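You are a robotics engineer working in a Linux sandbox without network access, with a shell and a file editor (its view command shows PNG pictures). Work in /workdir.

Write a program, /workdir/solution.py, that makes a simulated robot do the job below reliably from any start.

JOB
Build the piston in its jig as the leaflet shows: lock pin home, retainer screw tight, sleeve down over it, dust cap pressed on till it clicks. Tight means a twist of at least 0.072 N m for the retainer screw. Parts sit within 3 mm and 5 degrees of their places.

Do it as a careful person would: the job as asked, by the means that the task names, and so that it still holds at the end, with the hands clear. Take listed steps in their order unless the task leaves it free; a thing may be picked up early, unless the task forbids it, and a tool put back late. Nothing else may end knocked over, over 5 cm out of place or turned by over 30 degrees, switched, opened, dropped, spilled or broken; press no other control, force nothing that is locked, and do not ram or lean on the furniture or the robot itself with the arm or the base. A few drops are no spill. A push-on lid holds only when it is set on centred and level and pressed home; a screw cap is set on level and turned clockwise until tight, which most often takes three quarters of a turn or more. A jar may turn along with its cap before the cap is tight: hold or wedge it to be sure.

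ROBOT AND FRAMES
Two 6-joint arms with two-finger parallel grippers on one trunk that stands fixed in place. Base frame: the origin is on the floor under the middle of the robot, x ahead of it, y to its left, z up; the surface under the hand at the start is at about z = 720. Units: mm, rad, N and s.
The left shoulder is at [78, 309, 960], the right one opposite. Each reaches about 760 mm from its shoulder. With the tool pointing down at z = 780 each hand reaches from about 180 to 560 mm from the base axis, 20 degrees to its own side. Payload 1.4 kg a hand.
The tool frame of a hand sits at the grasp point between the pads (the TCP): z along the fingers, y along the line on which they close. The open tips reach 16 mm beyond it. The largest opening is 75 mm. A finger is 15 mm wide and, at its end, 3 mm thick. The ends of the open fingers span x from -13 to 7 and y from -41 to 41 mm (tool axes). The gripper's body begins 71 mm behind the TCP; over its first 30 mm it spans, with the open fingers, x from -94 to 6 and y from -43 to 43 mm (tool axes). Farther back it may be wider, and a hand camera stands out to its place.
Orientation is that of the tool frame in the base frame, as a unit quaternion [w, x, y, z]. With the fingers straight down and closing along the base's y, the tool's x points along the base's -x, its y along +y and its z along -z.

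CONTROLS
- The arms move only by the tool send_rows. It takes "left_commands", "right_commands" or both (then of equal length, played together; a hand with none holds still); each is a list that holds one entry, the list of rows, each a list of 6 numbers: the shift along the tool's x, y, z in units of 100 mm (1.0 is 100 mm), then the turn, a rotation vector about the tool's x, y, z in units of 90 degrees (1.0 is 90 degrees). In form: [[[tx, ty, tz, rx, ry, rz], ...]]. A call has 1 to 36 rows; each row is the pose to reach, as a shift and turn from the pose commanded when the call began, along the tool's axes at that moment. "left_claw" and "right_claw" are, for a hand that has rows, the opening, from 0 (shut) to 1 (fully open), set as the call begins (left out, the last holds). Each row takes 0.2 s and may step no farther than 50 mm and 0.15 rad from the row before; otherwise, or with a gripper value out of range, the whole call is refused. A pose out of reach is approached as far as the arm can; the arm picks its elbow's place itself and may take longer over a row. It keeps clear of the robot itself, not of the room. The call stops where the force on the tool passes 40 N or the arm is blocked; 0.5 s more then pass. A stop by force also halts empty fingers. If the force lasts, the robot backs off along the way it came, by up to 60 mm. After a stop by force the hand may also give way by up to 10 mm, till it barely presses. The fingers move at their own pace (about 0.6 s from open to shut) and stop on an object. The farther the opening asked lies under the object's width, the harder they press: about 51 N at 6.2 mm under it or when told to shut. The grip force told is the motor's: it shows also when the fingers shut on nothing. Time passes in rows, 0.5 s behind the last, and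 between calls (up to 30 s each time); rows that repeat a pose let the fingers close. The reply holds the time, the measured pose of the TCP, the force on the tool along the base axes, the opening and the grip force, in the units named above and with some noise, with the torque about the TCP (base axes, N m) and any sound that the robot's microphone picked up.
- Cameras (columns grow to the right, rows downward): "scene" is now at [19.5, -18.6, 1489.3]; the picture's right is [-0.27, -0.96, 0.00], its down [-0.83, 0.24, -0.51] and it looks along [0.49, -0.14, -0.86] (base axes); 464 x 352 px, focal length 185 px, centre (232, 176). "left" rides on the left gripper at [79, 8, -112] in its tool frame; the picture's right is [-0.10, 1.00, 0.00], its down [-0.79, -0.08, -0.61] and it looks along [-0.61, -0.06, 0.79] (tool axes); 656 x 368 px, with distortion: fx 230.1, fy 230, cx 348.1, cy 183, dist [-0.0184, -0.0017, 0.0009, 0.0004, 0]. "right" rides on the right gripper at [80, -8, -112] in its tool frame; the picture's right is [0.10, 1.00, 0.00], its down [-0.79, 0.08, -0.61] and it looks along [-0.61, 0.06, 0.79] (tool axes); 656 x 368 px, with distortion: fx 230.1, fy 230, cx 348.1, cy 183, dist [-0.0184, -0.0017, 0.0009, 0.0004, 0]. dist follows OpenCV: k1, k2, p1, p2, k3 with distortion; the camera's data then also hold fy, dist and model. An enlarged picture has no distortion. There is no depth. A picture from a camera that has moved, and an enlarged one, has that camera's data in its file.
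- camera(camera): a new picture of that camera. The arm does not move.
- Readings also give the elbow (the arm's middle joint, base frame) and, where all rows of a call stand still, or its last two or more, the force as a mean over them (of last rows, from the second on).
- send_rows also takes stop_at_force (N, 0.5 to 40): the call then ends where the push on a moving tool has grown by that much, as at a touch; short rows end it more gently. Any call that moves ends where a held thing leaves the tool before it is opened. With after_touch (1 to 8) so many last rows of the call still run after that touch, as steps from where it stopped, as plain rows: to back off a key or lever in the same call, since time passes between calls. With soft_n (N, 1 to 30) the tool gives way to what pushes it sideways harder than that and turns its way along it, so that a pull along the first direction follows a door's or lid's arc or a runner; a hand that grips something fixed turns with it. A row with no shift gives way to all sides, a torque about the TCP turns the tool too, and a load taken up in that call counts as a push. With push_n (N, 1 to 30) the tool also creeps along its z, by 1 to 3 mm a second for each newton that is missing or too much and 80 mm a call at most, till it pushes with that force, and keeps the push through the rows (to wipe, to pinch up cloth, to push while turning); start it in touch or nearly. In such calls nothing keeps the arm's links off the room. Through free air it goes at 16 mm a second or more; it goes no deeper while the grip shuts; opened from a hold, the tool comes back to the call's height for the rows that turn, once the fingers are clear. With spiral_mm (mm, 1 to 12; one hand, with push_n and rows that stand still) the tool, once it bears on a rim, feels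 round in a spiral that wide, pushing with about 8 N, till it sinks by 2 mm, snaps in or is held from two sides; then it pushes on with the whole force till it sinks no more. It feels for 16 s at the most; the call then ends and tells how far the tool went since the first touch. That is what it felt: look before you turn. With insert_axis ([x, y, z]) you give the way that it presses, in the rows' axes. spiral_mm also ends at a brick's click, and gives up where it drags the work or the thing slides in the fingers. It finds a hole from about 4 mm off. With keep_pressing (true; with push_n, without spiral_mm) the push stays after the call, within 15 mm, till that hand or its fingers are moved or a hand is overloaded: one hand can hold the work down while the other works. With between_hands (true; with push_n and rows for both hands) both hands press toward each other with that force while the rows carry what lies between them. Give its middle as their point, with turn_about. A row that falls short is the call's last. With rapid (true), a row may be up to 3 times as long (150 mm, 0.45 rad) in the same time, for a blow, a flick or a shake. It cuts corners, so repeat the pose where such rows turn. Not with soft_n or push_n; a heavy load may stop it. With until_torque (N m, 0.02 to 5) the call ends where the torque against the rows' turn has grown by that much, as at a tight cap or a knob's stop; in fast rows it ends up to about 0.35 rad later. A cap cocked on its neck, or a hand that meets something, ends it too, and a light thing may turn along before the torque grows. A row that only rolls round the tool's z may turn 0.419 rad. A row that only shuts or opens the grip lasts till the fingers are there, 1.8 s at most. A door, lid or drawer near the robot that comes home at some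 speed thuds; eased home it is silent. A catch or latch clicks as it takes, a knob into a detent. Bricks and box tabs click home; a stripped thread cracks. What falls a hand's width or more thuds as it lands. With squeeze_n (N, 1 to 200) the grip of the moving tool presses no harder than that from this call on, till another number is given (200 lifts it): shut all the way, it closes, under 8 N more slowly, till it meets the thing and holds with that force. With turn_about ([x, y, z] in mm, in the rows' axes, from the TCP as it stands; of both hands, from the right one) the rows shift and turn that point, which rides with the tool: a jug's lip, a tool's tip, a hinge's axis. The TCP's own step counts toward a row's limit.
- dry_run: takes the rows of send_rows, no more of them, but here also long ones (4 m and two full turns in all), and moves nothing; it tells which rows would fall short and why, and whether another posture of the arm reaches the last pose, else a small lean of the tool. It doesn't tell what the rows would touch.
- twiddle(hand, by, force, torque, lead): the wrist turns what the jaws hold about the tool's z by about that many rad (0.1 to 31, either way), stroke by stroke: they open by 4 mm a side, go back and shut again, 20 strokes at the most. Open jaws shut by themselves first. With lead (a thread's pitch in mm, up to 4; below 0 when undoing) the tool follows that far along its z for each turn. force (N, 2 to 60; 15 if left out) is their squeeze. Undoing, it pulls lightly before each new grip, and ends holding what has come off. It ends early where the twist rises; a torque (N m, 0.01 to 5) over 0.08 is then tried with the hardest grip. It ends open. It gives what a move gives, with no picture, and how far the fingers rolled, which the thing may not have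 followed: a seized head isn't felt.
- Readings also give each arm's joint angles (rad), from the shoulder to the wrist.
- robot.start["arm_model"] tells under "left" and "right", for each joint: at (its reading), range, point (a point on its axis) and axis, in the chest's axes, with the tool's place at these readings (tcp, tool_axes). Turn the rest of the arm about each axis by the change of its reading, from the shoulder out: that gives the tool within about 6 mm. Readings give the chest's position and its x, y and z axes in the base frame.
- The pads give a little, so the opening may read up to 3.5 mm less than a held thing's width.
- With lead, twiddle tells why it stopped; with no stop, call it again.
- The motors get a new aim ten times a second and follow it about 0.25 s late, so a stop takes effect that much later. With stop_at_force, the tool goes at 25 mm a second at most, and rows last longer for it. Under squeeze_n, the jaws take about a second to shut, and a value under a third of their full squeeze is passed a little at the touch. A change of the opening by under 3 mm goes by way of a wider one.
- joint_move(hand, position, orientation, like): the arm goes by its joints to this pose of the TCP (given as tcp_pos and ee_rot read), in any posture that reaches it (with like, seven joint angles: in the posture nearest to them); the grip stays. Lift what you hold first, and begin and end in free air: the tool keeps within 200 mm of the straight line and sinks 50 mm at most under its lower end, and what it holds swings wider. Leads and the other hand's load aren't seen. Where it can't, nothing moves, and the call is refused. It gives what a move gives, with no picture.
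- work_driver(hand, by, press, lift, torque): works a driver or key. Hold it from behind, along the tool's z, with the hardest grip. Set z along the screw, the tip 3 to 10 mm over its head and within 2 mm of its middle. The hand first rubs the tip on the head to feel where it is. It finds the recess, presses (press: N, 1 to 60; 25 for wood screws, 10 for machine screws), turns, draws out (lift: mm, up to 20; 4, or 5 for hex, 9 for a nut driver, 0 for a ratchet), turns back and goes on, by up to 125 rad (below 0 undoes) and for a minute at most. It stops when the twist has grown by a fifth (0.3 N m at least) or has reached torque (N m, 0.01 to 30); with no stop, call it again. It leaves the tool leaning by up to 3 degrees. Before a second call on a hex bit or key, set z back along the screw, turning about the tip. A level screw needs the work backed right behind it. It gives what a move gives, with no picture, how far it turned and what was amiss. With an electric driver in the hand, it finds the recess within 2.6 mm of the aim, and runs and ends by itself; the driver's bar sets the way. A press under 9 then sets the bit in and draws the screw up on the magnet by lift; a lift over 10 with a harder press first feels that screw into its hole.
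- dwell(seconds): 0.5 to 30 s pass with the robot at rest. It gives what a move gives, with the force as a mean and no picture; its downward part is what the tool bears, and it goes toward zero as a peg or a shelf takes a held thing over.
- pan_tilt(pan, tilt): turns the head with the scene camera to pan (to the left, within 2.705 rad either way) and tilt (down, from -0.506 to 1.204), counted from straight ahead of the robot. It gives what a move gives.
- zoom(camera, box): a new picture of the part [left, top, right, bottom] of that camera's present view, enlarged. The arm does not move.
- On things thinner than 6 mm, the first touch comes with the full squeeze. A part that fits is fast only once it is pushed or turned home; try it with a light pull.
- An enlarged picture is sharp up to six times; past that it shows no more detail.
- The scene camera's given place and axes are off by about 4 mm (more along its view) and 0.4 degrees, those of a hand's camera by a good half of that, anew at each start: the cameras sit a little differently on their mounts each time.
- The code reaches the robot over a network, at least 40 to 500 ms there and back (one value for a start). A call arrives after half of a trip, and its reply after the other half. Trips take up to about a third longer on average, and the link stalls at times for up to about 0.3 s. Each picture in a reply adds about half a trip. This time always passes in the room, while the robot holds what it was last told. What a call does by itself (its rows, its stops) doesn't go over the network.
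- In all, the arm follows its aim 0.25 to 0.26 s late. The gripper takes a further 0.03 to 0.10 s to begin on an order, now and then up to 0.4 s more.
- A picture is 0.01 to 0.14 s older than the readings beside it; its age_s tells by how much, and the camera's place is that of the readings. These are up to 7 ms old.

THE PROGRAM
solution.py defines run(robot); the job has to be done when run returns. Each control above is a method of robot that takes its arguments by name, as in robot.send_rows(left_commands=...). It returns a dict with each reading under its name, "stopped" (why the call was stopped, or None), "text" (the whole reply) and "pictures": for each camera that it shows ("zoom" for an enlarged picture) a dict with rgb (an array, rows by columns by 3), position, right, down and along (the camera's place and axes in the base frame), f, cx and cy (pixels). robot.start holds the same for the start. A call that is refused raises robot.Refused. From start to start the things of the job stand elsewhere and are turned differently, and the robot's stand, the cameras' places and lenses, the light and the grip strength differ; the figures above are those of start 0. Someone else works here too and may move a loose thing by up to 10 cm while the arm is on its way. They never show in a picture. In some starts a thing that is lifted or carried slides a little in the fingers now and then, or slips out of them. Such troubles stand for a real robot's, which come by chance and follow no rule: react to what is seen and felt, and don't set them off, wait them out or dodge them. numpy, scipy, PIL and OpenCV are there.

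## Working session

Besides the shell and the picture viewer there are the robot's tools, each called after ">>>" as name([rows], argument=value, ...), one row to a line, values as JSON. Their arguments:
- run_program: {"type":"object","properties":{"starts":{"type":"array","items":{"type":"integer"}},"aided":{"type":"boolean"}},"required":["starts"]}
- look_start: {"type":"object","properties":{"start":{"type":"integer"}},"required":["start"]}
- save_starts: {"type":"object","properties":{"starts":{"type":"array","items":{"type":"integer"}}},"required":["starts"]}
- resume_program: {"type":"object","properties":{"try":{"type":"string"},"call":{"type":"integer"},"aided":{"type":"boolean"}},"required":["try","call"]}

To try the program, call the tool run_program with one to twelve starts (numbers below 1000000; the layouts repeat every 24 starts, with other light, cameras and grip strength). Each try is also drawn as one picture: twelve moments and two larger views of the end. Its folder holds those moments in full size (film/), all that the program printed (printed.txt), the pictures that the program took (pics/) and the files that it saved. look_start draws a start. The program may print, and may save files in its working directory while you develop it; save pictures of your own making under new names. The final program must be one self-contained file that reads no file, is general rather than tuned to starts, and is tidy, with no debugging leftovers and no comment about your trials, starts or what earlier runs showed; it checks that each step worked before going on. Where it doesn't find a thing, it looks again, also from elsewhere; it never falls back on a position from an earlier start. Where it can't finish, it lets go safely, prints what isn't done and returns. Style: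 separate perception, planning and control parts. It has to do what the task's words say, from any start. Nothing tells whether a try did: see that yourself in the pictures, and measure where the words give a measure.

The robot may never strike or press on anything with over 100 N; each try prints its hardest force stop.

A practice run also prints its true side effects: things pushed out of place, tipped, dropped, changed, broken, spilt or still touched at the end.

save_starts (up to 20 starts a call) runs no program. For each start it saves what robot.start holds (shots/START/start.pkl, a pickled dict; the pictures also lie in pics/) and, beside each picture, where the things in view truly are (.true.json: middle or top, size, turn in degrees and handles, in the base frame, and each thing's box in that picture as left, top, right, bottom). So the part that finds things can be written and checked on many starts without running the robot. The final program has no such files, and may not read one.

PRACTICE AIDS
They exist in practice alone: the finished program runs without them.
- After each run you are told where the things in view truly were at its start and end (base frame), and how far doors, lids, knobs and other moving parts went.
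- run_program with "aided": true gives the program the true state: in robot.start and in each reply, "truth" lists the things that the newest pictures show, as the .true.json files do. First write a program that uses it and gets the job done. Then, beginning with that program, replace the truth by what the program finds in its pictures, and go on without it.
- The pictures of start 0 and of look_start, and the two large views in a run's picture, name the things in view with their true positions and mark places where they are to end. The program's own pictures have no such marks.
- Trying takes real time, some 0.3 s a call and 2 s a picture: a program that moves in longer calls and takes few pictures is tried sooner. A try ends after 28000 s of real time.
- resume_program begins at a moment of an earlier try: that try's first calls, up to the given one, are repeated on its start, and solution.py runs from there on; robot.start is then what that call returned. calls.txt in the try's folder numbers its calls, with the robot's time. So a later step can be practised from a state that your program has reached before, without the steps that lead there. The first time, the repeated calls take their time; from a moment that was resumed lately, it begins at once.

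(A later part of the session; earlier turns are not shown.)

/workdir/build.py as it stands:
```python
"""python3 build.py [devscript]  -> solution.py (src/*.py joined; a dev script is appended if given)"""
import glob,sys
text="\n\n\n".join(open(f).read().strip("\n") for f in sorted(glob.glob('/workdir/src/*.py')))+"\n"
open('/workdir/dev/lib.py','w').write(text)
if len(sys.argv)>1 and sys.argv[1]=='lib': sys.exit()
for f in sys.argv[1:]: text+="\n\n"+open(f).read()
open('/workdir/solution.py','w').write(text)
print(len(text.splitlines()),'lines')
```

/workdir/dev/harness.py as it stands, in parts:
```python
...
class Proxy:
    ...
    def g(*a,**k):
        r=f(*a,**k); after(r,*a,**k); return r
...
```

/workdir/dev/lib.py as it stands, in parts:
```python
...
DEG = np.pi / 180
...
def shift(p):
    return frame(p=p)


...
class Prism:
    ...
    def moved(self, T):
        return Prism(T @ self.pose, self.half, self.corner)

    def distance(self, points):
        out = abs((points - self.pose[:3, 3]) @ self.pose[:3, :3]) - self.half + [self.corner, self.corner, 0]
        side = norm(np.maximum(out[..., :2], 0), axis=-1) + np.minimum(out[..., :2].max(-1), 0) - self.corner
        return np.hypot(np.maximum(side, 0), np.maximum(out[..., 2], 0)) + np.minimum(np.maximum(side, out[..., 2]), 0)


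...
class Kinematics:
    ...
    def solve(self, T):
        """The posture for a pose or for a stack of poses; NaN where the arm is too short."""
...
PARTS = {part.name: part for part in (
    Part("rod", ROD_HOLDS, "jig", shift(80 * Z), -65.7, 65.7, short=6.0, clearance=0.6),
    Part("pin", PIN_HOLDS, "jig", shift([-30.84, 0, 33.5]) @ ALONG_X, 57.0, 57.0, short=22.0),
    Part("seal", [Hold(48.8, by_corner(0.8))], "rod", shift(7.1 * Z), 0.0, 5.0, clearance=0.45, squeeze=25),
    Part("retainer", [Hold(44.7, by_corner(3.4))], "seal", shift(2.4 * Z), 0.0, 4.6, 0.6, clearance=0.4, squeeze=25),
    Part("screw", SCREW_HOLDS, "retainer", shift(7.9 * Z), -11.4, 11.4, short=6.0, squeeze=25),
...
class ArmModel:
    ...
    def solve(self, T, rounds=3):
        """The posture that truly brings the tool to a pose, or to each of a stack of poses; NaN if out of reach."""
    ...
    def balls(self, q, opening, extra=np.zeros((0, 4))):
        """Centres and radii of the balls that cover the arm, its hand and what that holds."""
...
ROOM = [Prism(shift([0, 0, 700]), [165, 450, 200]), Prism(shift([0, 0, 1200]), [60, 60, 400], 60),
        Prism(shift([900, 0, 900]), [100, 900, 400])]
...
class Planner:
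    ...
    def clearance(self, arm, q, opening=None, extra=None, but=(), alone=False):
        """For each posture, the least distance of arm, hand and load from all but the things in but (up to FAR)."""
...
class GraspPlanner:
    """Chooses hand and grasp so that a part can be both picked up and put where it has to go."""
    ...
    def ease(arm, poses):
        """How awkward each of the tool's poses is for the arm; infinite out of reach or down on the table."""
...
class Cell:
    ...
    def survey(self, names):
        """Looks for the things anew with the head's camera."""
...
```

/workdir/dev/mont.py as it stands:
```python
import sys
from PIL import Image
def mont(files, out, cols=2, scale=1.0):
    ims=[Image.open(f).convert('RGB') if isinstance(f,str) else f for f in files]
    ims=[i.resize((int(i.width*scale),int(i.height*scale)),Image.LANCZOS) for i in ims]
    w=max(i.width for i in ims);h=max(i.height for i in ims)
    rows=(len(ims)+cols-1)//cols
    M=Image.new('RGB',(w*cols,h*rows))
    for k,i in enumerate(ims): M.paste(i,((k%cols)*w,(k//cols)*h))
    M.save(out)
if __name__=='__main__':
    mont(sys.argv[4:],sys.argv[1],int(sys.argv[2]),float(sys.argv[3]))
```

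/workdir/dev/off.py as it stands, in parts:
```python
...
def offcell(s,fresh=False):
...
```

```bash
cd /workdir; cat src/50_arm.py src/60_job.py; cat dev/harness.py dev/e1.py dev/vw.py dev/off.py dev/t9.py dev/t10.py
```

```text
# ======================================================================================================
# Control
# ======================================================================================================

OPEN = 75.0


def camera_pose(picture):
    axes = np.transpose([picture[key] for key in ("right", "down", "along")])
    return frame(Rotation.from_matrix(axes).as_matrix(), picture["position"])


class Arm:
    """An arm and its gripper. It keeps track of what was commanded, and allows for the joints' friction and droop."""

    BAND = np.array([0.22, 1.3, 0.7, 0.75, 0.65, 0.7]) * DEG
    RUN_UP = np.array([0.55, 0.7, 0.7, 1.0, 1.0, 1.0]) * DEG
    JITTER = np.array([0.07, 0.13, 0.13, 0.17, 0.17, 0.08]) * DEG
    STIFFNESS = np.array([80, 80, 80, 5, 5, 5]) * 1e3

    def __init__(self, robot, side):
        start = robot.start
        self.robot, self.side = robot, side
        chest = frame(np.transpose(start["chest axes"]), start["chest position"])
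        self.kinematics = Kinematics(start["arm_model"][side], chest)
        self.lens = {key: start["pictures"][side][key] for key in ("f", "cx", "cy")}
        self.lens["size"] = np.array(start["pictures"][side]["rgb"].shape[1::-1])
        self.droop, self.play = np.zeros(6), np.zeros(6)
        self.aim = None
        self.load, self.grip = None, None
        self.model = ArmModel(self.kinematics, inv(self.read(start)) @ camera_pose(start["pictures"][side]))

    def read(self, reply):
        """Takes in the readings of a reply; gives the tool's pose as read."""
        w, *xyz = reply[self.side + "_ee_rot"]
        T = frame(Rotation.from_quat([*xyz, w]).as_matrix(), reply[self.side + "_tcp_pos"])
        self.q = self.kinematics.nearest(self.kinematics.from_readings(reply[self.side + "_joint angles"]), T)
        self.width = reply[self.side + "_gripper_width"]
        self.force = np.array(reply[self.side + "_force"])
        self.text = reply.get("text", "")
        return T

    @property
    def posture(self):
        """The joints' angles behind the play of their gears."""
        return self.q - self.play

    @property
    def tool(self):
        return self.model.tool(self.posture)

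    @property
    def camera(self):
        return self.tool @ self.model.mount

    def jump(self, q):
        """Goes to a posture by the robot's own joint move, which also makes the command known again."""
        T = self.kinematics.pose(q + self.droop)
        x, y, z, w = Rotation.from_matrix(T[:3, :3]).as_quat()
        before = self.q
        self.read(self.robot.joint_move(hand=self.side, position=T[:3, 3].tolist(), orientation=[w, x, y, z],
                                        like=self.kinematics.to_readings(q + self.droop)))
        self.aim = q + self.droop
        self.play = np.clip(self.play + self.q - before, -self.model.SLACK, self.model.SLACK)

    def send(self, aims, opening=None, **options):
        """Commands the postures, one a row. Raises Trouble if the robot stops the call."""
        rows = [self.aim]
        for aim in aims:
            step = untwist(inv(self.kinematics.pose(rows[-1])) @ self.kinematics.pose(aim))
            rows += list(np.linspace(rows[-1], aim, int(max(norm(step[:3]) / 46, norm(step[3:]) / 0.135)) + 2)[1:])
        if opening is not None:
            options[self.side + "_claw"] = float(np.clip(opening / OPEN, 0, 1))
        for chunk in np.array_split(np.array(rows[1:]), (len(rows) + 34) // 36):
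            steps = untwist(inv(self.kinematics.pose(self.aim)) @ self.kinematics.pose(chunk))
            commands = [(steps / np.repeat([100, np.pi / 2], 3)).tolist()]
            reply = self.robot.send_rows(**{self.side + "_commands": commands}, **options)
            q = self.q
            for self.aim in chunk:
                moved = np.clip(q, self.aim - self.droop - self.BAND, self.aim - self.droop + self.BAND)
                q, self.play = moved, np.clip(self.play + moved - q, -self.model.SLACK, self.model.SLACK)
            self.read(reply)
            if reply["stopped"]:
                self.jump(self.q)
                raise Trouble(f"the {self.side} arm was stopped: {reply['stopped']}")

    def aim_for(self, q, ways):
        """The command under which joints that come along these ways end at q; a way of 0 leaves a joint stuck."""
        return q + self.droop + ways * (self.BAND + self.model.SLACK) + (ways == 0) * self.play

    def note_droop(self, goal, moved, gain):
        self.droop = self.droop + gain * moved * (goal - self.posture)
        strain = self.aim - self.q
        self.droop = np.clip(self.droop, strain - 1.5 * self.BAND, strain + 1.5 * self.BAND)

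    def follow(self, postures, speed=200.0, free=True, **options):
        """Moves through the postures at about that speed (mm/s), easing in and out. free: it touches nothing."""
        path = np.vstack([self.posture, postures])
        legs = np.diff(path, axis=0)
        lengths = norm(legs * LEVERS, axis=1) + 1e-6
        along = np.r_[0, np.cumsum(lengths)]
        t = np.linspace(0, 1, int(along[-1] / (0.2 * speed) * 1.25) + 4)[1:]
        stations = along[-1] * (t - 0.1 * np.sin(2 * np.pi * t))
        leg = np.minimum(np.searchsorted(along, stations) - 1, len(legs) - 1)
        rows = path[leg] + legs[leg] * ((stations - along[leg]) / lengths[leg])[:, None]
        ways = np.sign(legs) * (abs(legs) * len(legs) > 0.6 * self.JITTER + 0.1 * DEG)
        self.send(self.aim_for(rows, ways[leg]), **options)
        if free:
            self.note_droop(path[-1], (abs(legs[-1]) * len(legs) > self.RUN_UP) * (ways[-1] != 0), 0.6)

    def line(self, T, speed=60.0, free=True, **options):
        """Moves the tool straight to a pose."""
        start = self.tool
        postures = self.model.solve(between(start, T, int(norm(T[:3, 3] - start[:3, 3]) / 15) + 1)[1:])
        if np.isnan(postures).any():
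            raise Trouble(f"the {self.side} arm cannot reach that far")
        self.follow(postures, speed, free, **options)

    def nudge(self, steps, ways):
        """Sets single joints anew: each backs off and creeps along its way to its goal, while the others stick."""
        ways = ways * (steps != 0)
        goal = self.posture + steps
        back = ways * np.maximum(self.RUN_UP + 2 * self.model.SLACK, ways * steps)
        aims = [self.aim_for(goal - back, -ways)] * 2 + list(self.aim_for(np.linspace(goal - back, goal, 7), ways))
        self.send(aims)
        self.note_droop(goal, ways != 0, 0.5)

    def home_in(self, T, point, tolerance, way=-Z, lead=None, tries=10):
        """Brings a point of the tool to where the pose T has it, but for what the joint lead can still do.

        The joints back off against way. Gives the distance that is left.
        """
        for attempt in range(tries + 1):
            now = self.tool
            J = self.kinematics.jacobian(self.posture, point)
            miss = np.r_[place(T, point) - place(now, point), rotation_vector(T[:3, :3] @ now[:3, :3].T)]
            weights = np.diag(np.repeat([1.0, 0.25 / DEG], 3))
            if lead is not None:
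                weights[:3, :3] -= np.outer(unit(J[:3, lead]), unit(J[:3, lead]))
            ways = np.where(abs(way @ unit(J[:3].T).T) > 0.25, np.sign(way @ J[:3]), 1)
            J, miss = weights @ J, weights @ miss
            if norm(miss[:3]) < tolerance * (1 + 0.06 * attempt) and norm(miss[3:]) < 0.4 or attempt == tries:
                return norm(miss[:3])
            self.nudge(best_steps(J, miss, self.JITTER, [j for j in range(6) if j != lead]), ways)

    def turn_joint(self, joint, step, rows=6):
        """Turns one joint alone, which carries the tool along a known arc."""
        steps = np.eye(6)[joint] * step
        self.send(self.aim_for(np.linspace(self.posture, self.posture + steps, rows), np.sign(steps)))

    def relax(self, **options):
        """Takes the strain out of the joints where they stand."""
        self.send(np.linspace(self.aim, self.q + self.droop, 4)[1:], **options)

    def press(self, q, point, force, rows=8, hold=2):
        """Leans on what a point of the tool touches in the posture q, with that force and no other."""
        torque = force @ self.kinematics.jacobian(q, point)[:3]
        aim = q + self.droop + torque / self.STIFFNESS + self.BAND * np.tanh(torque / self.STIFFNESS / self.BAND)
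        self.send(list(np.linspace(self.aim, aim, rows + 1)[1:]) + [aim] * hold)

    def set_jaws(self, opening, **options):
        self.send([self.q + self.droop], opening, **options)


def best_steps(J, miss, jitter, joints):
    """The turns of at most four joints that are expected to leave the least of a miss."""
    best, least = None, np.inf
    for count in (1, 2, 3, 4):
        for chosen in map(list, itertools.combinations(joints, count)):
            steps = np.zeros(6)
            steps[chosen] = np.linalg.lstsq(J[:, chosen], miss, rcond=None)[0]
            left = np.sum((miss - J @ steps) ** 2) + np.sum((J * jitter)[:, chosen] ** 2)
            if left < least:
                best, least = steps, left
    return best
# ======================================================================================================
# The job
# ======================================================================================================

class Cell:
    """The robot at its bench: what it knows, and the moves that all steps share."""

    def __init__(self, robot):
        self.bench = Bench()
        self.arms = [Arm(robot, side) for side in ("left", "right")]
        self.eyes = Eyes(robot, self.bench, self.arms)
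        self.planner = Planner(self.bench, self.arms)
        self.guesses = {}

    def parking(self, arm):
        return arm.kinematics.solve(shift([250, np.copysign(450, arm.kinematics.base[1]), 990]) @ DOWN)

    def go(self, arm, q, speed=220.0, **options):
        if norm((q - arm.posture) * LEVERS) > 3:
            arm.follow(self.planner.route(arm, q), speed, **options)

    def park(self, arm):
        if norm((self.parking(arm) - arm.posture) * LEVERS) > 40:
            self.go(arm, self.parking(arm), 260)

    def wake(self):
        for arm in self.arms:
            arm.jump(self.parking(arm))
            if arm.width < OPEN - 1:
                arm.set_jaws(OPEN)
            self.eyes.fit_mount(arm)
        self.eyes.face_bench()
        self.survey(KINDS)
        jig = self.bench.poses["jig"]
        self.bench.poses["jig"] = shift([*jig[:2, 3], TABLE]) @ spin(Z, bearing(jig[:3, 0]))
        for arm in self.arms:
            self.calibrate(arm)
            self.park(arm)

    def survey(self, names):
        """Looks for the things anew with the head's camera."""
        bench = self.bench
        view = self.eyes.overview(3)
        leaflet = find_leaflet(view)
        if leaflet:
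            bench.add("leaflet", *leaflet)
        for name in names:
            bench.poses.pop(name, None)
        for name in names:
            view.screens = self.eyes.screens()
            spare = [thing for thing in view.screens if thing[0] is not bench.shapes["board"] or name not in PEDESTALS]
            self.guesses[name] = [fit.pose for fit in find(view, KINDS[name], spare)]
            if self.guesses[name]:
                bench.poses[name] = self.guesses[name].pop(0)
        bench.turn_board()

    def calibrate(self, arm, count=8):
        """Shows the jig to a hand's camera from postures that differ as much as they can."""
        target = place(self.bench.poses["jig"], 45 * Z)
        sights = arm.model.sights
        for _ in range(2 * count):
            first = len(sights) < 2
            q, eyes = self.planner.viewpoints(arm, target, (250, 330) if first else (190, 280), 58 if first else 40, but=["jig"])
            way = unit(eyes - target)
            q = q[(way[:, 2] > 0.35) & (way[:, 2] < 0.9) & (way[:, 0] < 0.3)]
            apart = norm((q[:, None] - ([s[0] for s in sights] or [arm.posture])) * [1.5, 1, 1, 1, 1, 0.6], axis=2).min(1)
            order = np.argsort(-apart if sights else apart)
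            if not len(order):
                continue
            arm.follow(self.planner.route(arm, q[self.planner.random.choice(order[:4])], 55 if first else 30), 260)
            self.eyes.sight_jig(arm, (45, 28, 20, 14)[min(len(sights), 3)])
            if len(sights) == count:
                return
        raise Trouble(f"the {arm.side} camera does not make out the jig")
# ---- dev harness ----
import pickle,os,time,traceback
from PIL import Image
np.set_printoptions(precision=2,suppress=True,linewidth=170)
class Proxy:
    def __init__(s,robot): s.r=robot; s.start=robot.start; s.n=0; s.Refused=robot.Refused; s.truth={}; s.clock=0
    def __getattr__(s,k):
        if k.startswith('__'): raise AttributeError(k)
        def f(**a):
            out=getattr(s.r,k)(**a); s.n+=1; s.clock=out.get('clock',s.clock); s.last=out
            for t in out.get('truth') or []: s.truth[t['name']]=t
            for line in out.get('text','').splitlines():
                if any(w in line.lower() for w in ('sound','heard','click','thud','crack','short','whir','motor')): print('   [reply %d]'%s.n,line[:200])
            return out
        return f
def plain(o,memo):
    if isinstance(o,Proxy): return ('proxy',)
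    for n,k in KINDS.items():
        if o is k.shape: return ('shape',n)
    if isinstance(o,dict): return ('dict',{k:plain(v,memo) for k,v in o.items()})
    if isinstance(o,(list,tuple)): return ('list' if isinstance(o,list) else 'tuple',[plain(v,memo) for v in o])
    if type(o).__name__ in globals() and hasattr(o,'__dict__') and type(o).__name__!='Rotation':
        if id(o) in memo: return ('ref',id(o))
        memo[id(o)]=1; return ('obj',type(o).__name__,id(o),plain(vars(o),memo))
    return ('raw',o)
def unplain(p,memo,proxy):
    k=p[0]
    if k=='proxy': return proxy
    if k=='shape': return KINDS[p[1]].shape
    if k=='dict': return {a:unplain(b,memo,proxy) for a,b in p[1].items()}
    if k in('list','tuple'): return (list if k=='list' else tuple)(unplain(v,memo,proxy) for v in p[1])
    if k=='ref': return memo[p[1]]
    if k=='obj':
        o=memo[p[2]]=object.__new__(globals()[p[1]]); vars(o).update(unplain(p[3],memo,proxy)); return o
    return p[1]
def save(label,job):
    pickle.dump((PX.n,plain(job,{})),open('ck_%s.pkl'%label,'wb')); print('== checkpoint',label,'call',PX.n,'t %.0f cpu %.0f'%(PX.clock,time.process_time()))
def restore(path):
    PX.n,p=pickle.load(open(path,'rb')); return unplain(p,{},PX)
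def proxy(robot):
    global PX; PX=Proxy(robot); return PX
NV=[0]
def keep(view,things,label):
    NV[0]+=1; os.makedirs('v',exist_ok=True)
    pickle.dump(dict(rgb=view.rgb,f=view.focal,c=view.centre+.5,pose=view.pose,screens=plain(view.screens,{}),things=plain(list(things),{})),open('v/%03d_c%d_%s.pkl'%(NV[0],PX.n,label),'wb'))
_Fit=Fit.__init__
def wrap_method(cls,name,after):
    f=getattr(cls,name)
    def g(*a,**k):
        r=f(*a,**k); after(r,*a,**k); return r
    setattr(cls,name,g)
def sd(info):
    return np.sqrt(np.diag(np.linalg.inv(info+1e-6*np.eye(6))))*np.repeat([1,1/DEG],3)
def show(T): return untwist(T)*np.repeat([1,1/DEG],3)
def run(robot):
    c=Cell(proxy(robot))
    wrap_method(ArmModel,'learn',lambda r,m,q,cam,jig,info: print('learn',r,'q',(q/DEG).round()))
    wrap_method(Eyes,'sight_jig',lambda r,e,arm,reach: r or print('sight failed'))
    wrap_method(Eyes,'fit_mount',lambda r,e,arm: print('mount',r,show(arm.model.mount)))
    wrap_method(Eyes,'look',lambda v,e,*a: keep(v,e.screens(),'look'))
    c.wake()
    for a in c.arms: print(a.side,a.model.errors/np.r_[[DEG]*6,1,1,1,[DEG]*3,1,1,1,[DEG]*3],'droop',a.droop/DEG)
    print({n:c.bench.middle(n).round() for n in KINDS if n in c.bench.poses})
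    save('woken',c)
    # pictures of the driver and checks of the model
    for a in c.arms[::-1]:
        for k in range(4):
            t=place(c.bench.poses['jig'],60*Z)
            q,eyes=c.planner.viewpoints(a,t,(170,260),30,but=['jig'])
            c.go(a,q[0]); v=c.eyes.look(a,t-20*Z,75); p=v.pose; a.model.trim*=0; f=c.eyes.register(a,v)
            print(a.side,len(q),'edges %.2f'%f.edges,show(inv(c.bench.poses['jig'])@f.pose),a.model.trim/DEG); a.model.trim*=0
        if a.side=='right':
            t=place(c.bench.poses['driver'],130*Z)
            q,eyes=c.planner.viewpoints(a,t,(190,260),30,but=['driver'],count=4000); w=unit(eyes-t)
            for want in ([-1,0,0],[-1,1,0],[-1,-1,0],[-1,0,.7],[-.3,1,-.1]):
                c.go(a,q[np.argmax(w@unit(want))]); v=c.eyes.look(a,t,85)
        c.park(a)
"""python3 vw.py rundir pattern... [-c cols] [-s scale] [-n no overlay]  -> /tmp/a.png"""
from dv import *
import sys,lib
def unpl(p,memo):
    k=p[0]
    if k=='shape': return KINDS[p[1]].shape
    if k=='dict': return {a:unpl(b,memo) for a,b in p[1].items()}
    if k in('list','tuple'): return (list if k=='list' else tuple)(unpl(v,memo) for v in p[1])
    if k=='ref': return memo[p[1]]
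    if k=='proxy': return None
    if k=='obj':
        o=memo[p[2]]=object.__new__(getattr(lib,p[1])); vars(o).update(unpl(p[3],memo)); return o
    return p[1]
def loadv(f):
    d=pickle.load(open(f,'rb')); v=View(d['rgb'],d['f'],d['c'],d['pose']); v.screens=unpl(d['screens'],{}); return v,unpl(d['things'],{})
def loadck(f): return unpl(pickle.load(open(f,'rb'))[1],{})
def files(run,pats): return [f for p in pats for f in sorted(glob.glob(f'/workdir/runs/{run}*/v/{p}*'))]
if __name__=='__main__':
    a=sys.argv[1:]; o={'-c':2,'-s':1.}
    for k in o:
        if k in a: i=a.index(k); o[k]=type(o[k])(a[i+1]); del a[i:i+2]
    no='-n' in a; crop='-k' in a; a=[x for x in a if x not in('-n','-k')]; ims=[]
    for f in files(a[0],a[1:]):
        v,th=loadv(f); print(f.split('/')[-1],end=' ')
        if crop:
            ims.append(draw(v,th,o['-s'],True) if not no else draw(v,th,o['-s'],True))
        else: ims.append(draw(v,[] if no else th,o['-s'],False))
    if crop: sheet(ims,cols=o['-c'],size=1300//o['-c'])
    else: mont(ims,'/tmp/a.png',o['-c'])
"""offline cell from the surveys"""
from dv import *
import os,types
def offcell(s,fresh=False):
    v,t,d=survey(s); r=types.SimpleNamespace(start=d['start']); c=Cell(r)
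    for a in c.arms: a.q=c.parking(a); a.aim=a.q.copy()
    f=f'/workdir/dev/poses{s}.pkl'
    if fresh or not os.path.exists(f):
        c.eyes.overview=lambda n: v; c.survey(KINDS); pickle.dump(c.bench.poses,open(f,'wb'))
    c.bench.add('leaflet',*find_leaflet(v)); c.bench.poses=pickle.load(open(f,'rb'))
    jig=c.bench.poses['jig']; c.bench.poses['jig']=shift([*jig[:2,3],TABLE])@spin(Z,bearing(jig[:3,0]))
    return c
from off import *
import sys
def desc(arm,T):
    q=arm.kinematics.solve(T); return 'tilt %d/slope %d slack %.2f'%(np.arccos(-T[2,2])/DEG*np.sign(-T[2,0]),abs(np.arcsin(T[2,1]))/DEG,arm.kinematics.slack(q))
for s in map(int,sys.argv[1:]):
    c=offcell(s); g=GraspPlanner(c.planner); b=c.bench; print('start',s)
    for n,p in PARTS.items():
        seat=b.poses[p.on]@p.seat
        if n=='screw': seat=seat
        for k in range(3):
            t0=time.time()
            try: m,direct=g.choose(p,seat)
            except Trouble as e: print('  ',n,e); break
            print('  %-8s %s h%d %s cost %.1f open %d'%(n,m.arm.side[0],p.holds.index(m.hold),'seat' if direct else 'LAY ',m.cost,m.opening-m.hold.width),'| pick',desc(m.arm,b.poses[n]@m.grasp),'| put',desc(m.arm,m.goal@m.grasp),'%.1fs'%(time.time()-t0))
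            if direct: break
            b.poses[n]=m.goal
        if n!='driver': b.poses[n]=seat
from off import *
for s,n in ((4,'rod'),(7,'pin')):
    c=offcell(s); v,t,d=survey(s); g=GraspPlanner(c.planner); b=c.bench; p=PARTS[n]; T=b.poses[n]
    print(s,n,T[:3,3],T[:3,2],T[:3,0],'jig',b.poses['jig'][:3,3])
    for arm in c.arms:
      for h in p.holds:
        P=T@h.grasps; e=g.ease(arm,P); ok=np.isfinite(e)
        if not ok.any(): continue
        q=arm.model.solve(P[ok]); cl=c.planner.clearance(arm,q,h.width+7,alone=True); 
        for i in np.argsort(-cl)[:3]:
            C,R=arm.model.balls(q[i],h.width+7); D={k:min((pr.moved(Tk).distance(C)-R).min() for pr in b.shapes[k].prisms) for k,Tk in b.poses.items()}; D['table']=(C[:,2]-R-720).min(); D['room']=min((pr.distance(C)-R)[3:].min() for pr in ROOM)
            k=min(D,key=D.get); t=P[ok][i]
            print('  ',arm.side,h.width,ok.sum(),'%.1f'%cl[i],k,'tilt %d'%(np.arccos(-t[2,2])/DEG),'slack %.2f'%arm.kinematics.slack(q[i]),np.isfinite(g.pick_costs(arm,p,h,T,7)).sum())
```

```bash
cd /workdir; cat dev/dv.py
```

```text
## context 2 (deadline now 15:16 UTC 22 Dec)
src/*.py = final-form pieces; `python3 build.py [dev script]` joins them into solution.py (and dev/lib.py). Closed-form IK in src/22_kinematics.py.
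ILC test (runs 013/014): approach of 20 mm in 8 rows with all joints moving >=0.8 deg repeats to ~0.5 mm/axis (0.1-0.2 deg per joint); twist/reversal do not help -> tap, check depth, retry.
"""dev helpers on top of lib.py"""
from lib import *
import pickle,glob,inspect,time
from PIL import Image
from mont import mont
np.set_printoptions(precision=2,suppress=True,linewidth=190)
def campose(p): return frame(Rotation.from_matrix(np.array([p["right"],p["down"],p["along"]]).T).as_matrix(),p["position"])
def mkview(p): return View(p['rgb'],p['f'],(p['cx'],p['cy']),campose(p))
def load(f): return mkview(pickle.load(open(f,'rb')))
JIG={0:(530,-150),7:(530,-150),8:(530,-150),9:(530,-150),1:(580,-200),2:(480,-150),5:(480,-150),3:(530,50),4:(530,-100),11:(530,-100),6:(480,-100),10:(480,0)}
def jigpose(s): return shift([JIG[s][0]-10,JIG[s][1],720])
def survey(s):
    d=pickle.load(open(f'/workdir/runs/015_start{s}/survey.pkl','rb')); t=d['tiles']
    v=mkview(dict(t[0],rgb=np.vstack([np.hstack([x['rgb'] for x in t[i:i+3]]) for i in (0,3)])))
    return v,{x['name'].split()[-1]:x for x in d['truth']},d
def draw(v,things,scale=2,crop=True,pad=15):
    im=cv2.resize(v.rgb,None,fx=scale,fy=scale,interpolation=cv2.INTER_CUBIC); U=[]
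    for k,(shape,T) in enumerate(things):
        _,uv,n,W,ok=v.outline(shape,T); uv=uv[ok]; U.append(uv)
        for p in (uv+.5)*scale-.5: cv2.circle(im,(int(round(p[0])),int(round(p[1]))),1 if scale>2.5 else 0,[(255,255,0),(0,255,255),(255,0,255)][k%3],-1)
    U=np.vstack(U) if U else []
    if crop and len(U):
        lo=np.maximum((U.min(0)-pad)*scale,0).astype(int); hi=((U.max(0)+pad)*scale).astype(int); im=im[lo[1]:hi[1],lo[0]:hi[0]]
    return Image.fromarray(im)
def sheet(ims,out='/tmp/a.png',cols=5,size=300):
    mont([i.resize((max(1,int(i.width*size/max(i.size))),max(1,int(i.height*size/max(i.size)))),Image.LANCZOS) for i in ims],out,cols)
def bundle(make,free,views,Ts,priors,reaches=(6,4,3,2.5,2,2),psig=2.,par=None):
    """shape parameters shared, one pose per view (priors: information matrices)"""
    par=dict({k:p.default for k,p in inspect.signature(make).parameters.items()},**(par or {})); p0=dict(par); free=free or list(par); Ts=list(Ts); T0=list(Ts); F=len(free)
    for reach in reaches:
        sh=make(**par); H=np.eye(F)/psig**2; b=np.array([p0[f]-par[f] for f in free])/psig**2; others=[]; keep=[]
        for f in free:
            for e in (.01,-.01):
                o=make(**{**par,f:par[f]+e})
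                if len(o.edges(np.ones(3)*99))==len(sh.edges(np.ones(3)*99)): break
            others.append((o,e))
        for k,(v,T) in enumerate(zip(views,Ts)):
            T=Ts[k]=Fit([v],sh,T,priors[k],(reach,),T0[k]).pose; m=Fit.match(v,sh,T,reach)
            if not m: continue
            _,P,px,n,w=m; M=inv(v.pose)@T; eye=inv(M)[:3,3]; E=sh.edges(eye)[:,:3]
            i=np.array([np.abs(E-p).sum(1).argmin() for p in P]); L=place(M,P); r=((px-v.pixels(L))*n).sum(1)
            a=np.c_[n,-(n*L[:,:2]).sum(1)/L[:,2]]*v.focal/L[:,2:]@M[:3,:3]
            J=np.c_[np.array([((o.edges(eye)[i,:3]-P)/e*a).sum(1) for o,e in others]).T,a,np.cross(P,a)]
            w=.25*w/(1+(r/(.35*reach))**2)**2; A=J.T@(J*w[:,None]); g=J.T@(w*r); A[F:,F:]+=priors[k]; g[F:]-=priors[k]@untwist(inv(T0[k])@T)
            S=np.linalg.solve(A[F:,F:],A[F:,:F]); H+=A[:F,:F]-A[:F,F:]@S; b+=g[:F]-S.T@g[F:]; keep.append((k,S))
        x=np.linalg.solve(H,b)
        for j,f in enumerate(free): par[f]+=x[j]
        for k,S in keep: Ts[k]=Ts[k]@twist(-S@x)
    sd=np.sqrt(np.diag(np.linalg.inv(H))); sh=make(**par)
    print(make.__name__,', '.join(f"{f}={par[f]:.2f}" for f in free),'\n  sd',sd,'edges',np.array([Fit.judge(v,sh,T)[0] for v,T in zip(views,Ts)]))
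    return par,Ts
def register(v,T0,reach=40):
    sh=jig_shape(); c=T0[:3,3]
    P=slide(v,sh,shift(c)@spin(v.pose[:3,2],np.array([-4,0,4])*DEG),reach)
    if not P: return None
    f=max((Fit([v],sh,T,belief(T,15,.1),(12,10,8,6,4,3,2,2)) for T in P[:2]),key=lambda f:f.score)
    return f
```

View /workdir/start0/pics/000_scene.png

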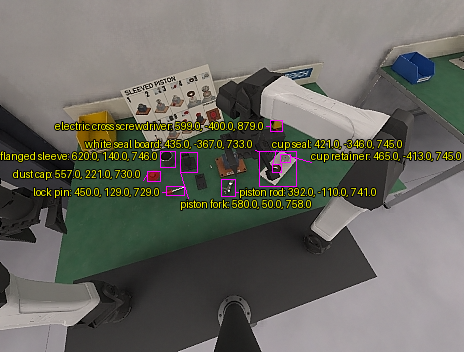

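```bash
cd /workdir; ls runs/; ls runs/019_start4 runs/019_start4/v; cat shots/4/pics/*scene*.true.json | head -c 5000; cd dev; python3 t10.py
```

```text
002_start1
003_start1
005_start4
006_start4
007_start10
007_start4
007_start6
008_start4
009_start4
010_start4
011_start4
012_start1
012_start3
012_start7
013_start4
013_start7
014_start4
015_start0
015_start1
015_start10
015_start11
015_start2
015_start3
015_start4
015_start5
015_start6
015_start7
015_start8
015_start9
016_start4
017_start0
018_start0
019_start4
runs/019_start4:
calls.txt
ck_woken.pkl
film
film.png
pics
printed.txt
solution.py
v

runs/019_start4/v:
001_c2_look.pkl
002_c4_look.pkl
003_c14_look.pkl
004_c16_look.pkl
005_c18_look.pkl
006_c20_look.pkl
007_c22_look.pkl
008_c24_look.pkl
009_c26_look.pkl
010_c29_look.pkl
011_c32_look.pkl
012_c34_look.pkl
013_c36_look.pkl
014_c38_look.pkl
015_c40_look.pkl
016_c43_look.pkl
017_c45_look.pkl
018_c47_look.pkl
019_c50_look.pkl
020_c52_look.pkl
021_c54_look.pkl
022_c56_look.pkl
023_c58_look.pkl
024_c60_look.pkl
025_c62_look.pkl
026_c64_look.pkl
027_c66_look.pkl
028_c69_look.pkl
029_c71_look.pkl
030_c73_look.pkl
031_c75_look.pkl
{"time_s": 0.0, "things": [{"name": "piston rod", "centre": [714.0, 178.0, 741.0], "size": [47.0, 47.0, 78.0], "yaw": -143.0, "tilt": 86, "foot_top_z": [715.0, 768.0], "box": [195, 133, 207, 148]}, {"name": "lock pin", "centre": [397.0, -10.0, 729.0], "size": [22.0, 80.0, 22.0], "yaw": -172.0, "tilt": 6, "foot_top_z": [714.0, 744.0], "box": [229, 199, 248, 205]}, {"name": "cup seal", "centre": [416.0, -287.0, 745.0], "size": [49.0, 49.0, 7.0], "yaw": -97.0, "tilt": 0, "foot_top_z": [742.0, 749.0], "box": [301, 193, 313, 204]}, {"name": "cup retainer", "centre": [407.0, -366.0, 745.0], "size": [44.0, 44.0, 8.0], "yaw": -97.0, "tilt": 0, "foot_top_z":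 [741.0, 749.0], "box": [321, 196, 333, 206]}, {"name": "flanged sleeve", "centre": [473.0, 316.0, 746.0], "size": [59.0, 59.0, 52.0], "yaw": -46.0, "tilt": 0, "foot_top_z": [720.0, 772.0], "box": [154, 172, 171, 190]}, {"name": "retainer screw", "centre": [522.0, -408.0, 728.0], "size": [9.0, 9.0, 16.0], "yaw": 131.0, "tilt": 0, "foot_top_z": [720.0, 735.0]}, {"name": "dust cap", "centre": [468.0, 115.0, 730.0], "size": [59.0, 58.0, 19.0], "yaw": 26.0, "tilt": 0, "foot_top_z": [720.0, 739.0], "box": [203, 180, 217, 192]}, {"name": "white seal board", "centre": [413.0, -312.0, 733.0], "size": [190.0, 90.0, 26.0], "yaw": -97.0, "tilt": 0, "foot_top_z": [720.0, 746.0], "box": [288, 188, 337, 215]}, {"name": "electric cross screwdriver", "centre": [599.0, -350.0, 879.0], "size": [42.0, 42.0, 134.0], "yaw": -90.0, "tilt": 0, "foot_top_z": [812.0, 946.0], "box": [317, 127, 339, 155]}, {"name": "way bar (green end pushed in: it drives in; red: o", "centre": [594.0, -350.0, 828.0], "moves": "slides", "axis": [-1.0, 0.0, -0.01], "now": 5.0, "shut_open": [-5.0, 5.0]}, {"name": "electric cross screwdriver shaft", "centre": [600.0, -350.0, 775.0], "moves": "turns", "axis": [-0.01, 0.0, 1.0], "pivot": [600.0, -350.0, 726.0], "now": -0.0, "shut_open": [0.0, 360.0]}]}4 rod [749.21 196.03 743.47] [0.79 0.6  0.08] [-0.6  0.8  0. ] jig [530.26 -99.89 720.  ]
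   left 47.1 17 2.4 table tilt 57 slack 0.46 0
   left 47.1 17 2.2 table tilt 50 slack 0.26 0
   left 47.1 17 -1.0 table tilt 61 slack 0.65 0
7 pin [626.3  -88.67 731.88] [ 0.75  0.65 -0.15] [-0.11 -0.1  -0.99] jig [ 519.57 -140.08  720.  ]
   left 22.8 45 -1.2 table tilt 39 slack 0.21 0
   left 22.8 45 -1.6 table tilt 40 slack 0.34 0
   left 22.8 45 -1.6 table tilt 41 slack 0.35 0
   left 23.3 2 0.8 pin tilt 50 slack 0.30 1
   left 23.3 2 -7.6 rest tilt 60 slack 0.68 1
   right 22.8 39 2.9 jig tilt 35 slack 0.53 4
   right 22.8 39 1.4 table tilt 38 slack 0.32 4
   right 22.8 39 1.3 table tilt 44 slack 0.67 4
```

View /workdir/runs/019_start4/film.png

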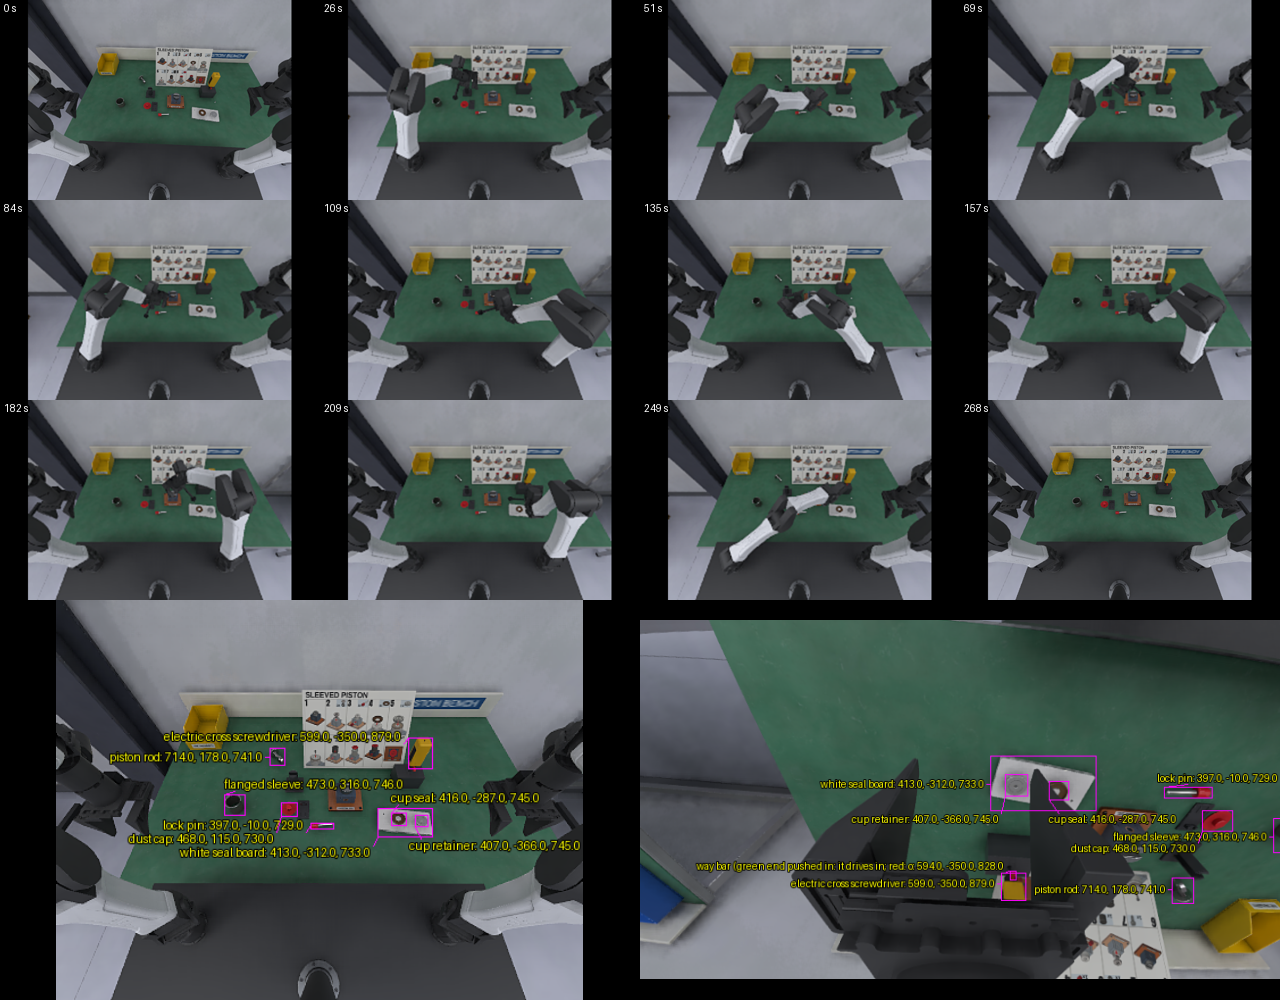

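```bash
cd /workdir; cat runs/019_start4/printed.txt | tail -40; head -20 runs/019_start4/calls.txt; ls pics | head; ls shots
```

```text
mount True [  81.86    9.53 -111.85  -28.44  -31.44   91.7 ]
mount True [  76.95   -5.21 -111.22  -30.58  -27.73   81.16]
learn [0.05] q [-22.  36.  -2. -70. -22.   5.]
learn [0.08 0.1 ] q [-65.  74. -52. -32.  54. -28.]
learn [0.35 0.21 0.32] q [ -51.   43.   36. -144.    6.  -76.]
learn [0.53 0.93 0.71 1.52] q [-54.  39.   3. -72.  36. 107.]
learn [0.52 0.66 0.41 2.12 1.76] q [-63.  56.  -2. -88.  50. -73.]
learn [0.65 0.86 0.51 1.8  2.04 0.9 ] q [-40.  58. -53. -14.   7.  89.]
learn [0.74 1.14 0.68 1.42 2.43 0.72 1.51] q [ -47.   43.   41. -153.   22.  110.]
learn [0.92 0.98 0.77 1.56 2.49 1.02 1.54 1.82] q [ -21.   43.   -4.  -54.  -48. -107.]
learn [0.06] q [  0.  31.  -2. -52.  32.  39.]
learn [0.14 0.12] q [  37.   11.   55. -122.  -31.  -92.]
learn [0.22 0.88 0.79] q [ 52.  52. -21. -24. -58. -53.]
learn [0.58 1.06 0.86 0.63] q [  -4.   26.   62. -151.   55.   89.]
learn [0.47 1.35 0.65 0.75 0.76] q [  53.   50.   12. -102.  -59.   72.]
learn [0.43 1.32 0.58 1.13 0.7  0.91] q [  -8.   26.   41. -114.   49.  -62.]
learn [0.52 1.41 0.62 0.96 0.73 1.07 1.1 ] q [  34.   23.   54. -131.   -3.   76.]
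learn [0.49 1.31 0.66 1.1  0.78 0.97 1.26 1.06] q [ 35.  30.  11. -70. -15. -30.]
left [ 0.15  0.21 -0.24  0.72 -0.23  0.31 10.83  1.75  0.83  0.33 -0.29 -0.15 -0.55  0.3   1.14 -0.23  0.18 -0.03] droop [ 0.18  0.18  0.   -0.1  -0.06 -0.12]
right [ 0.02  0.41  0.09  0.98 -1.69 -0.79 13.89  4.7   4.35  0.11 -0.47  0.22  0.35 -0.13 -0.13 -0.04 -0.14  0.04] droop [ 0.07  0.18 -0.17 -0.01 -0.2   0.04]
{'jig': array([ 524., -100.,  760.]), 'stand': array([ 611., -352.,  755.]), 'driver': array([ 610., -361.,  845.]), 'board': array([ 422., -312.,  727.]), 'fork': array([593., 101., 757.]), 'rest': array([477.,  61., 722.]), 'cap': array([479., 116., 729.]), 'sleeve': array([484., 318., 746.]), 'seal': array([ 426., -287.,  745.]), 'retainer': array([ 416., -367.,  745.]), 'pin': array([409., -10., 729.]), 'rod': array([728., 180., 741.]), 'screw': array([ 533., -410.,  727.])}
== checkpoint woken call 48 t 170 cpu 42
right 470 edges 0.74 [-0.5  -0.06  0.3  -0.02  0.03  0.07] [-0.02  0.09 -0.09 -0.03 -0.01 -0.05]
right 511 edges 0.72 [ 0.3   0.11  0.32  0.13 -0.01 -0.18] [ 0.05  0.03 -0.    0.06 -0.04  0.17]
right 505 edges 0.66 [-0.59 -1.65 -1.41 -0.2   0.16 -0.1 ] [ 0.07 -0.11 -0.05 -0.06  0.05 -0.05]
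right 473 edges 0.66 [ 1.53  0.25  0.59  0.16 -0.12 -0.3 ] [ 0.06 -0.05  0.12  0.17  0.04  0.26]
left 419 edges 0.52 [-0.88 -1.69  1.42 -0.24  0.07 -0.09] [ 0.07  0.06  0.01  0.02  0.24 -0.09]
left 347 edges 0.72 [-0.99  0.13 -0.26  0.06  0.15 -0.08] [ 0.03  0.08 -0.12 -0.09  0.1  -0.  ]
left 352 edges 0.72 [-0.26  1.07 -0.69  0.22 -0.09 -0.11] [ 0.    0.06 -0.09 -0.05 -0.18  0.21]
left 358 edges 0.60 [-1.01 -1.23  1.12 -0.14  0.19  0.06] [ 0.06  0.05  0.03 -0.01  0.1  -0.29]
1 1.0 s joint_move
2 1.2 s zoom
3 2.5 s joint_move
4 2.7 s zoom
5 4.2 s pan_tilt
6 4.4 s camera
7 4.8 s zoom
8 5.1 s zoom
9 5.5 s zoom
10 5.8 s zoom
11 6.1 s zoom
12 6.4 s zoom
13 25.5 s send_rows
14 25.7 s zoom
15 34.1 s send_rows
16 34.4 s zoom
17 41.9 s send_rows
18 42.1 s zoom
19 51.1 s send_rows
20 51.3 s zoom
0
1
10
11
2
24
25
3
4
5
6
7
8
9
```

```bash
cd /workdir; python3 build.py lib; cd dev; cat > t10.py <<'E'
from off import *
def why(c,arm,T,opening):
    b=c.bench; q=arm.model.solve(T)
    if np.isnan(q).any(): return 'nan'
    C,R=arm.model.balls(q,opening); D={k:min((pr.moved(Tk).distance(C)-R)[3:].min() for pr in b.shapes[k].prisms) for k,Tk in b.poses.items()}; D['table']=(C[:,2]-R-720).min(); D['room']=min((pr.distance(C)-R)[3:].min() for pr in ROOM)
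    k=min(D,key=D.get); return '%s %.1f'%(k,D[k])
if __name__=='__main__':
  for s,n in ((4,'rod'),(7,'pin')):
    c=offcell(s); v,t,d=survey(s); g=GraspPlanner(c.planner); b=c.bench; p=PARTS[n]; T=b.poses[n]
    print(s,n,T[:3,3],T[:3,2],T[:3,0],'jig',b.poses['jig'][:3,3])
    for arm in c.arms:
      for h in p.holds:
        P=T@h.grasps; e=g.ease(arm,P); ok=np.isfinite(e)
        if not ok.any(): continue
        q=arm.model.solve(P[ok]); cl=c.planner.clearance(arm,q,h.width+7,alone=True); 
        for i in np.argsort(-cl)[:4]:
            t=P[ok][i]
            print('  ',arm.side,h.width,ok.sum(),'tilt %d'%(np.arccos(-t[2,2])/DEG),'slope %d'%(np.arcsin(t[2,1])/DEG),[why(c,arm,shift(z*Z)@t,h.width+7) for z in (0,9,30)],why(c,arm,t,h.width))
E
python3 t10.py
```

```text
4 rod [749.21 196.03 743.47] [0.79 0.6  0.08] [-0.6  0.8  0. ] jig [530.26 -99.89 720.  ]
   left 47.1 17 tilt 57 slope -29 ['table 2.4', 'rod -1.0', 'rod -1.4'] rod 0.1
   left 47.1 17 tilt 50 slope -29 ['table 2.2', 'rod -1.0', 'rod -1.7'] rod 0.1
   left 47.1 17 tilt 61 slope -39 ['table -1.0', 'rod -2.3', 'rod -2.9'] rod 0.1
   left 47.1 17 tilt 56 slope -39 ['table -1.1', 'rod -2.3', 'rod -2.6'] rod 0.1
7 pin [626.3  -88.67 731.88] [ 0.75  0.65 -0.15] [-0.11 -0.1  -0.99] jig [ 519.57 -140.08  720.  ]
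   left 22.8 45 tilt 39 slope -39 ['table -1.2', 'pin -2.2', 'pin 4.8'] pin 0.0
   left 22.8 45 tilt 40 slope -39 ['table -1.6', 'pin -2.2', 'pin 4.5'] jig -1.3
   left 22.8 45 tilt 41 slope 39 ['table -1.6', 'pin -2.0', 'pin 5.9'] pin 0.1
   left 22.8 45 tilt 44 slope 39 ['table -2.1', 'pin -2.1', 'pin 5.2'] pin 0.0
   left 23.3 2 tilt 50 slope -8 ['pin 0.8', 'pin 4.0', 'pin 19.0'] pin 0.8
   left 23.3 2 tilt 60 slope -8 ['rest -7.6', 'rest -6.0', 'rest 9.7'] rest -7.6
   right 22.8 39 tilt 35 slope 9 ['jig 2.9', 'pin 2.2', 'pin 12.8'] pin 0.0
   right 22.8 39 tilt 38 slope 19 ['table 1.4', 'pin 0.7', 'pin 9.8'] pin 0.0
   right 22.8 39 tilt 44 slope 19 ['table 1.3', 'pin 0.7', 'pin 9.7'] pin 0.1
   right 22.8 39 tilt 27 slope -20 ['jig 0.7', 'pin 0.6', 'pin 9.9'] pin 0.0
```

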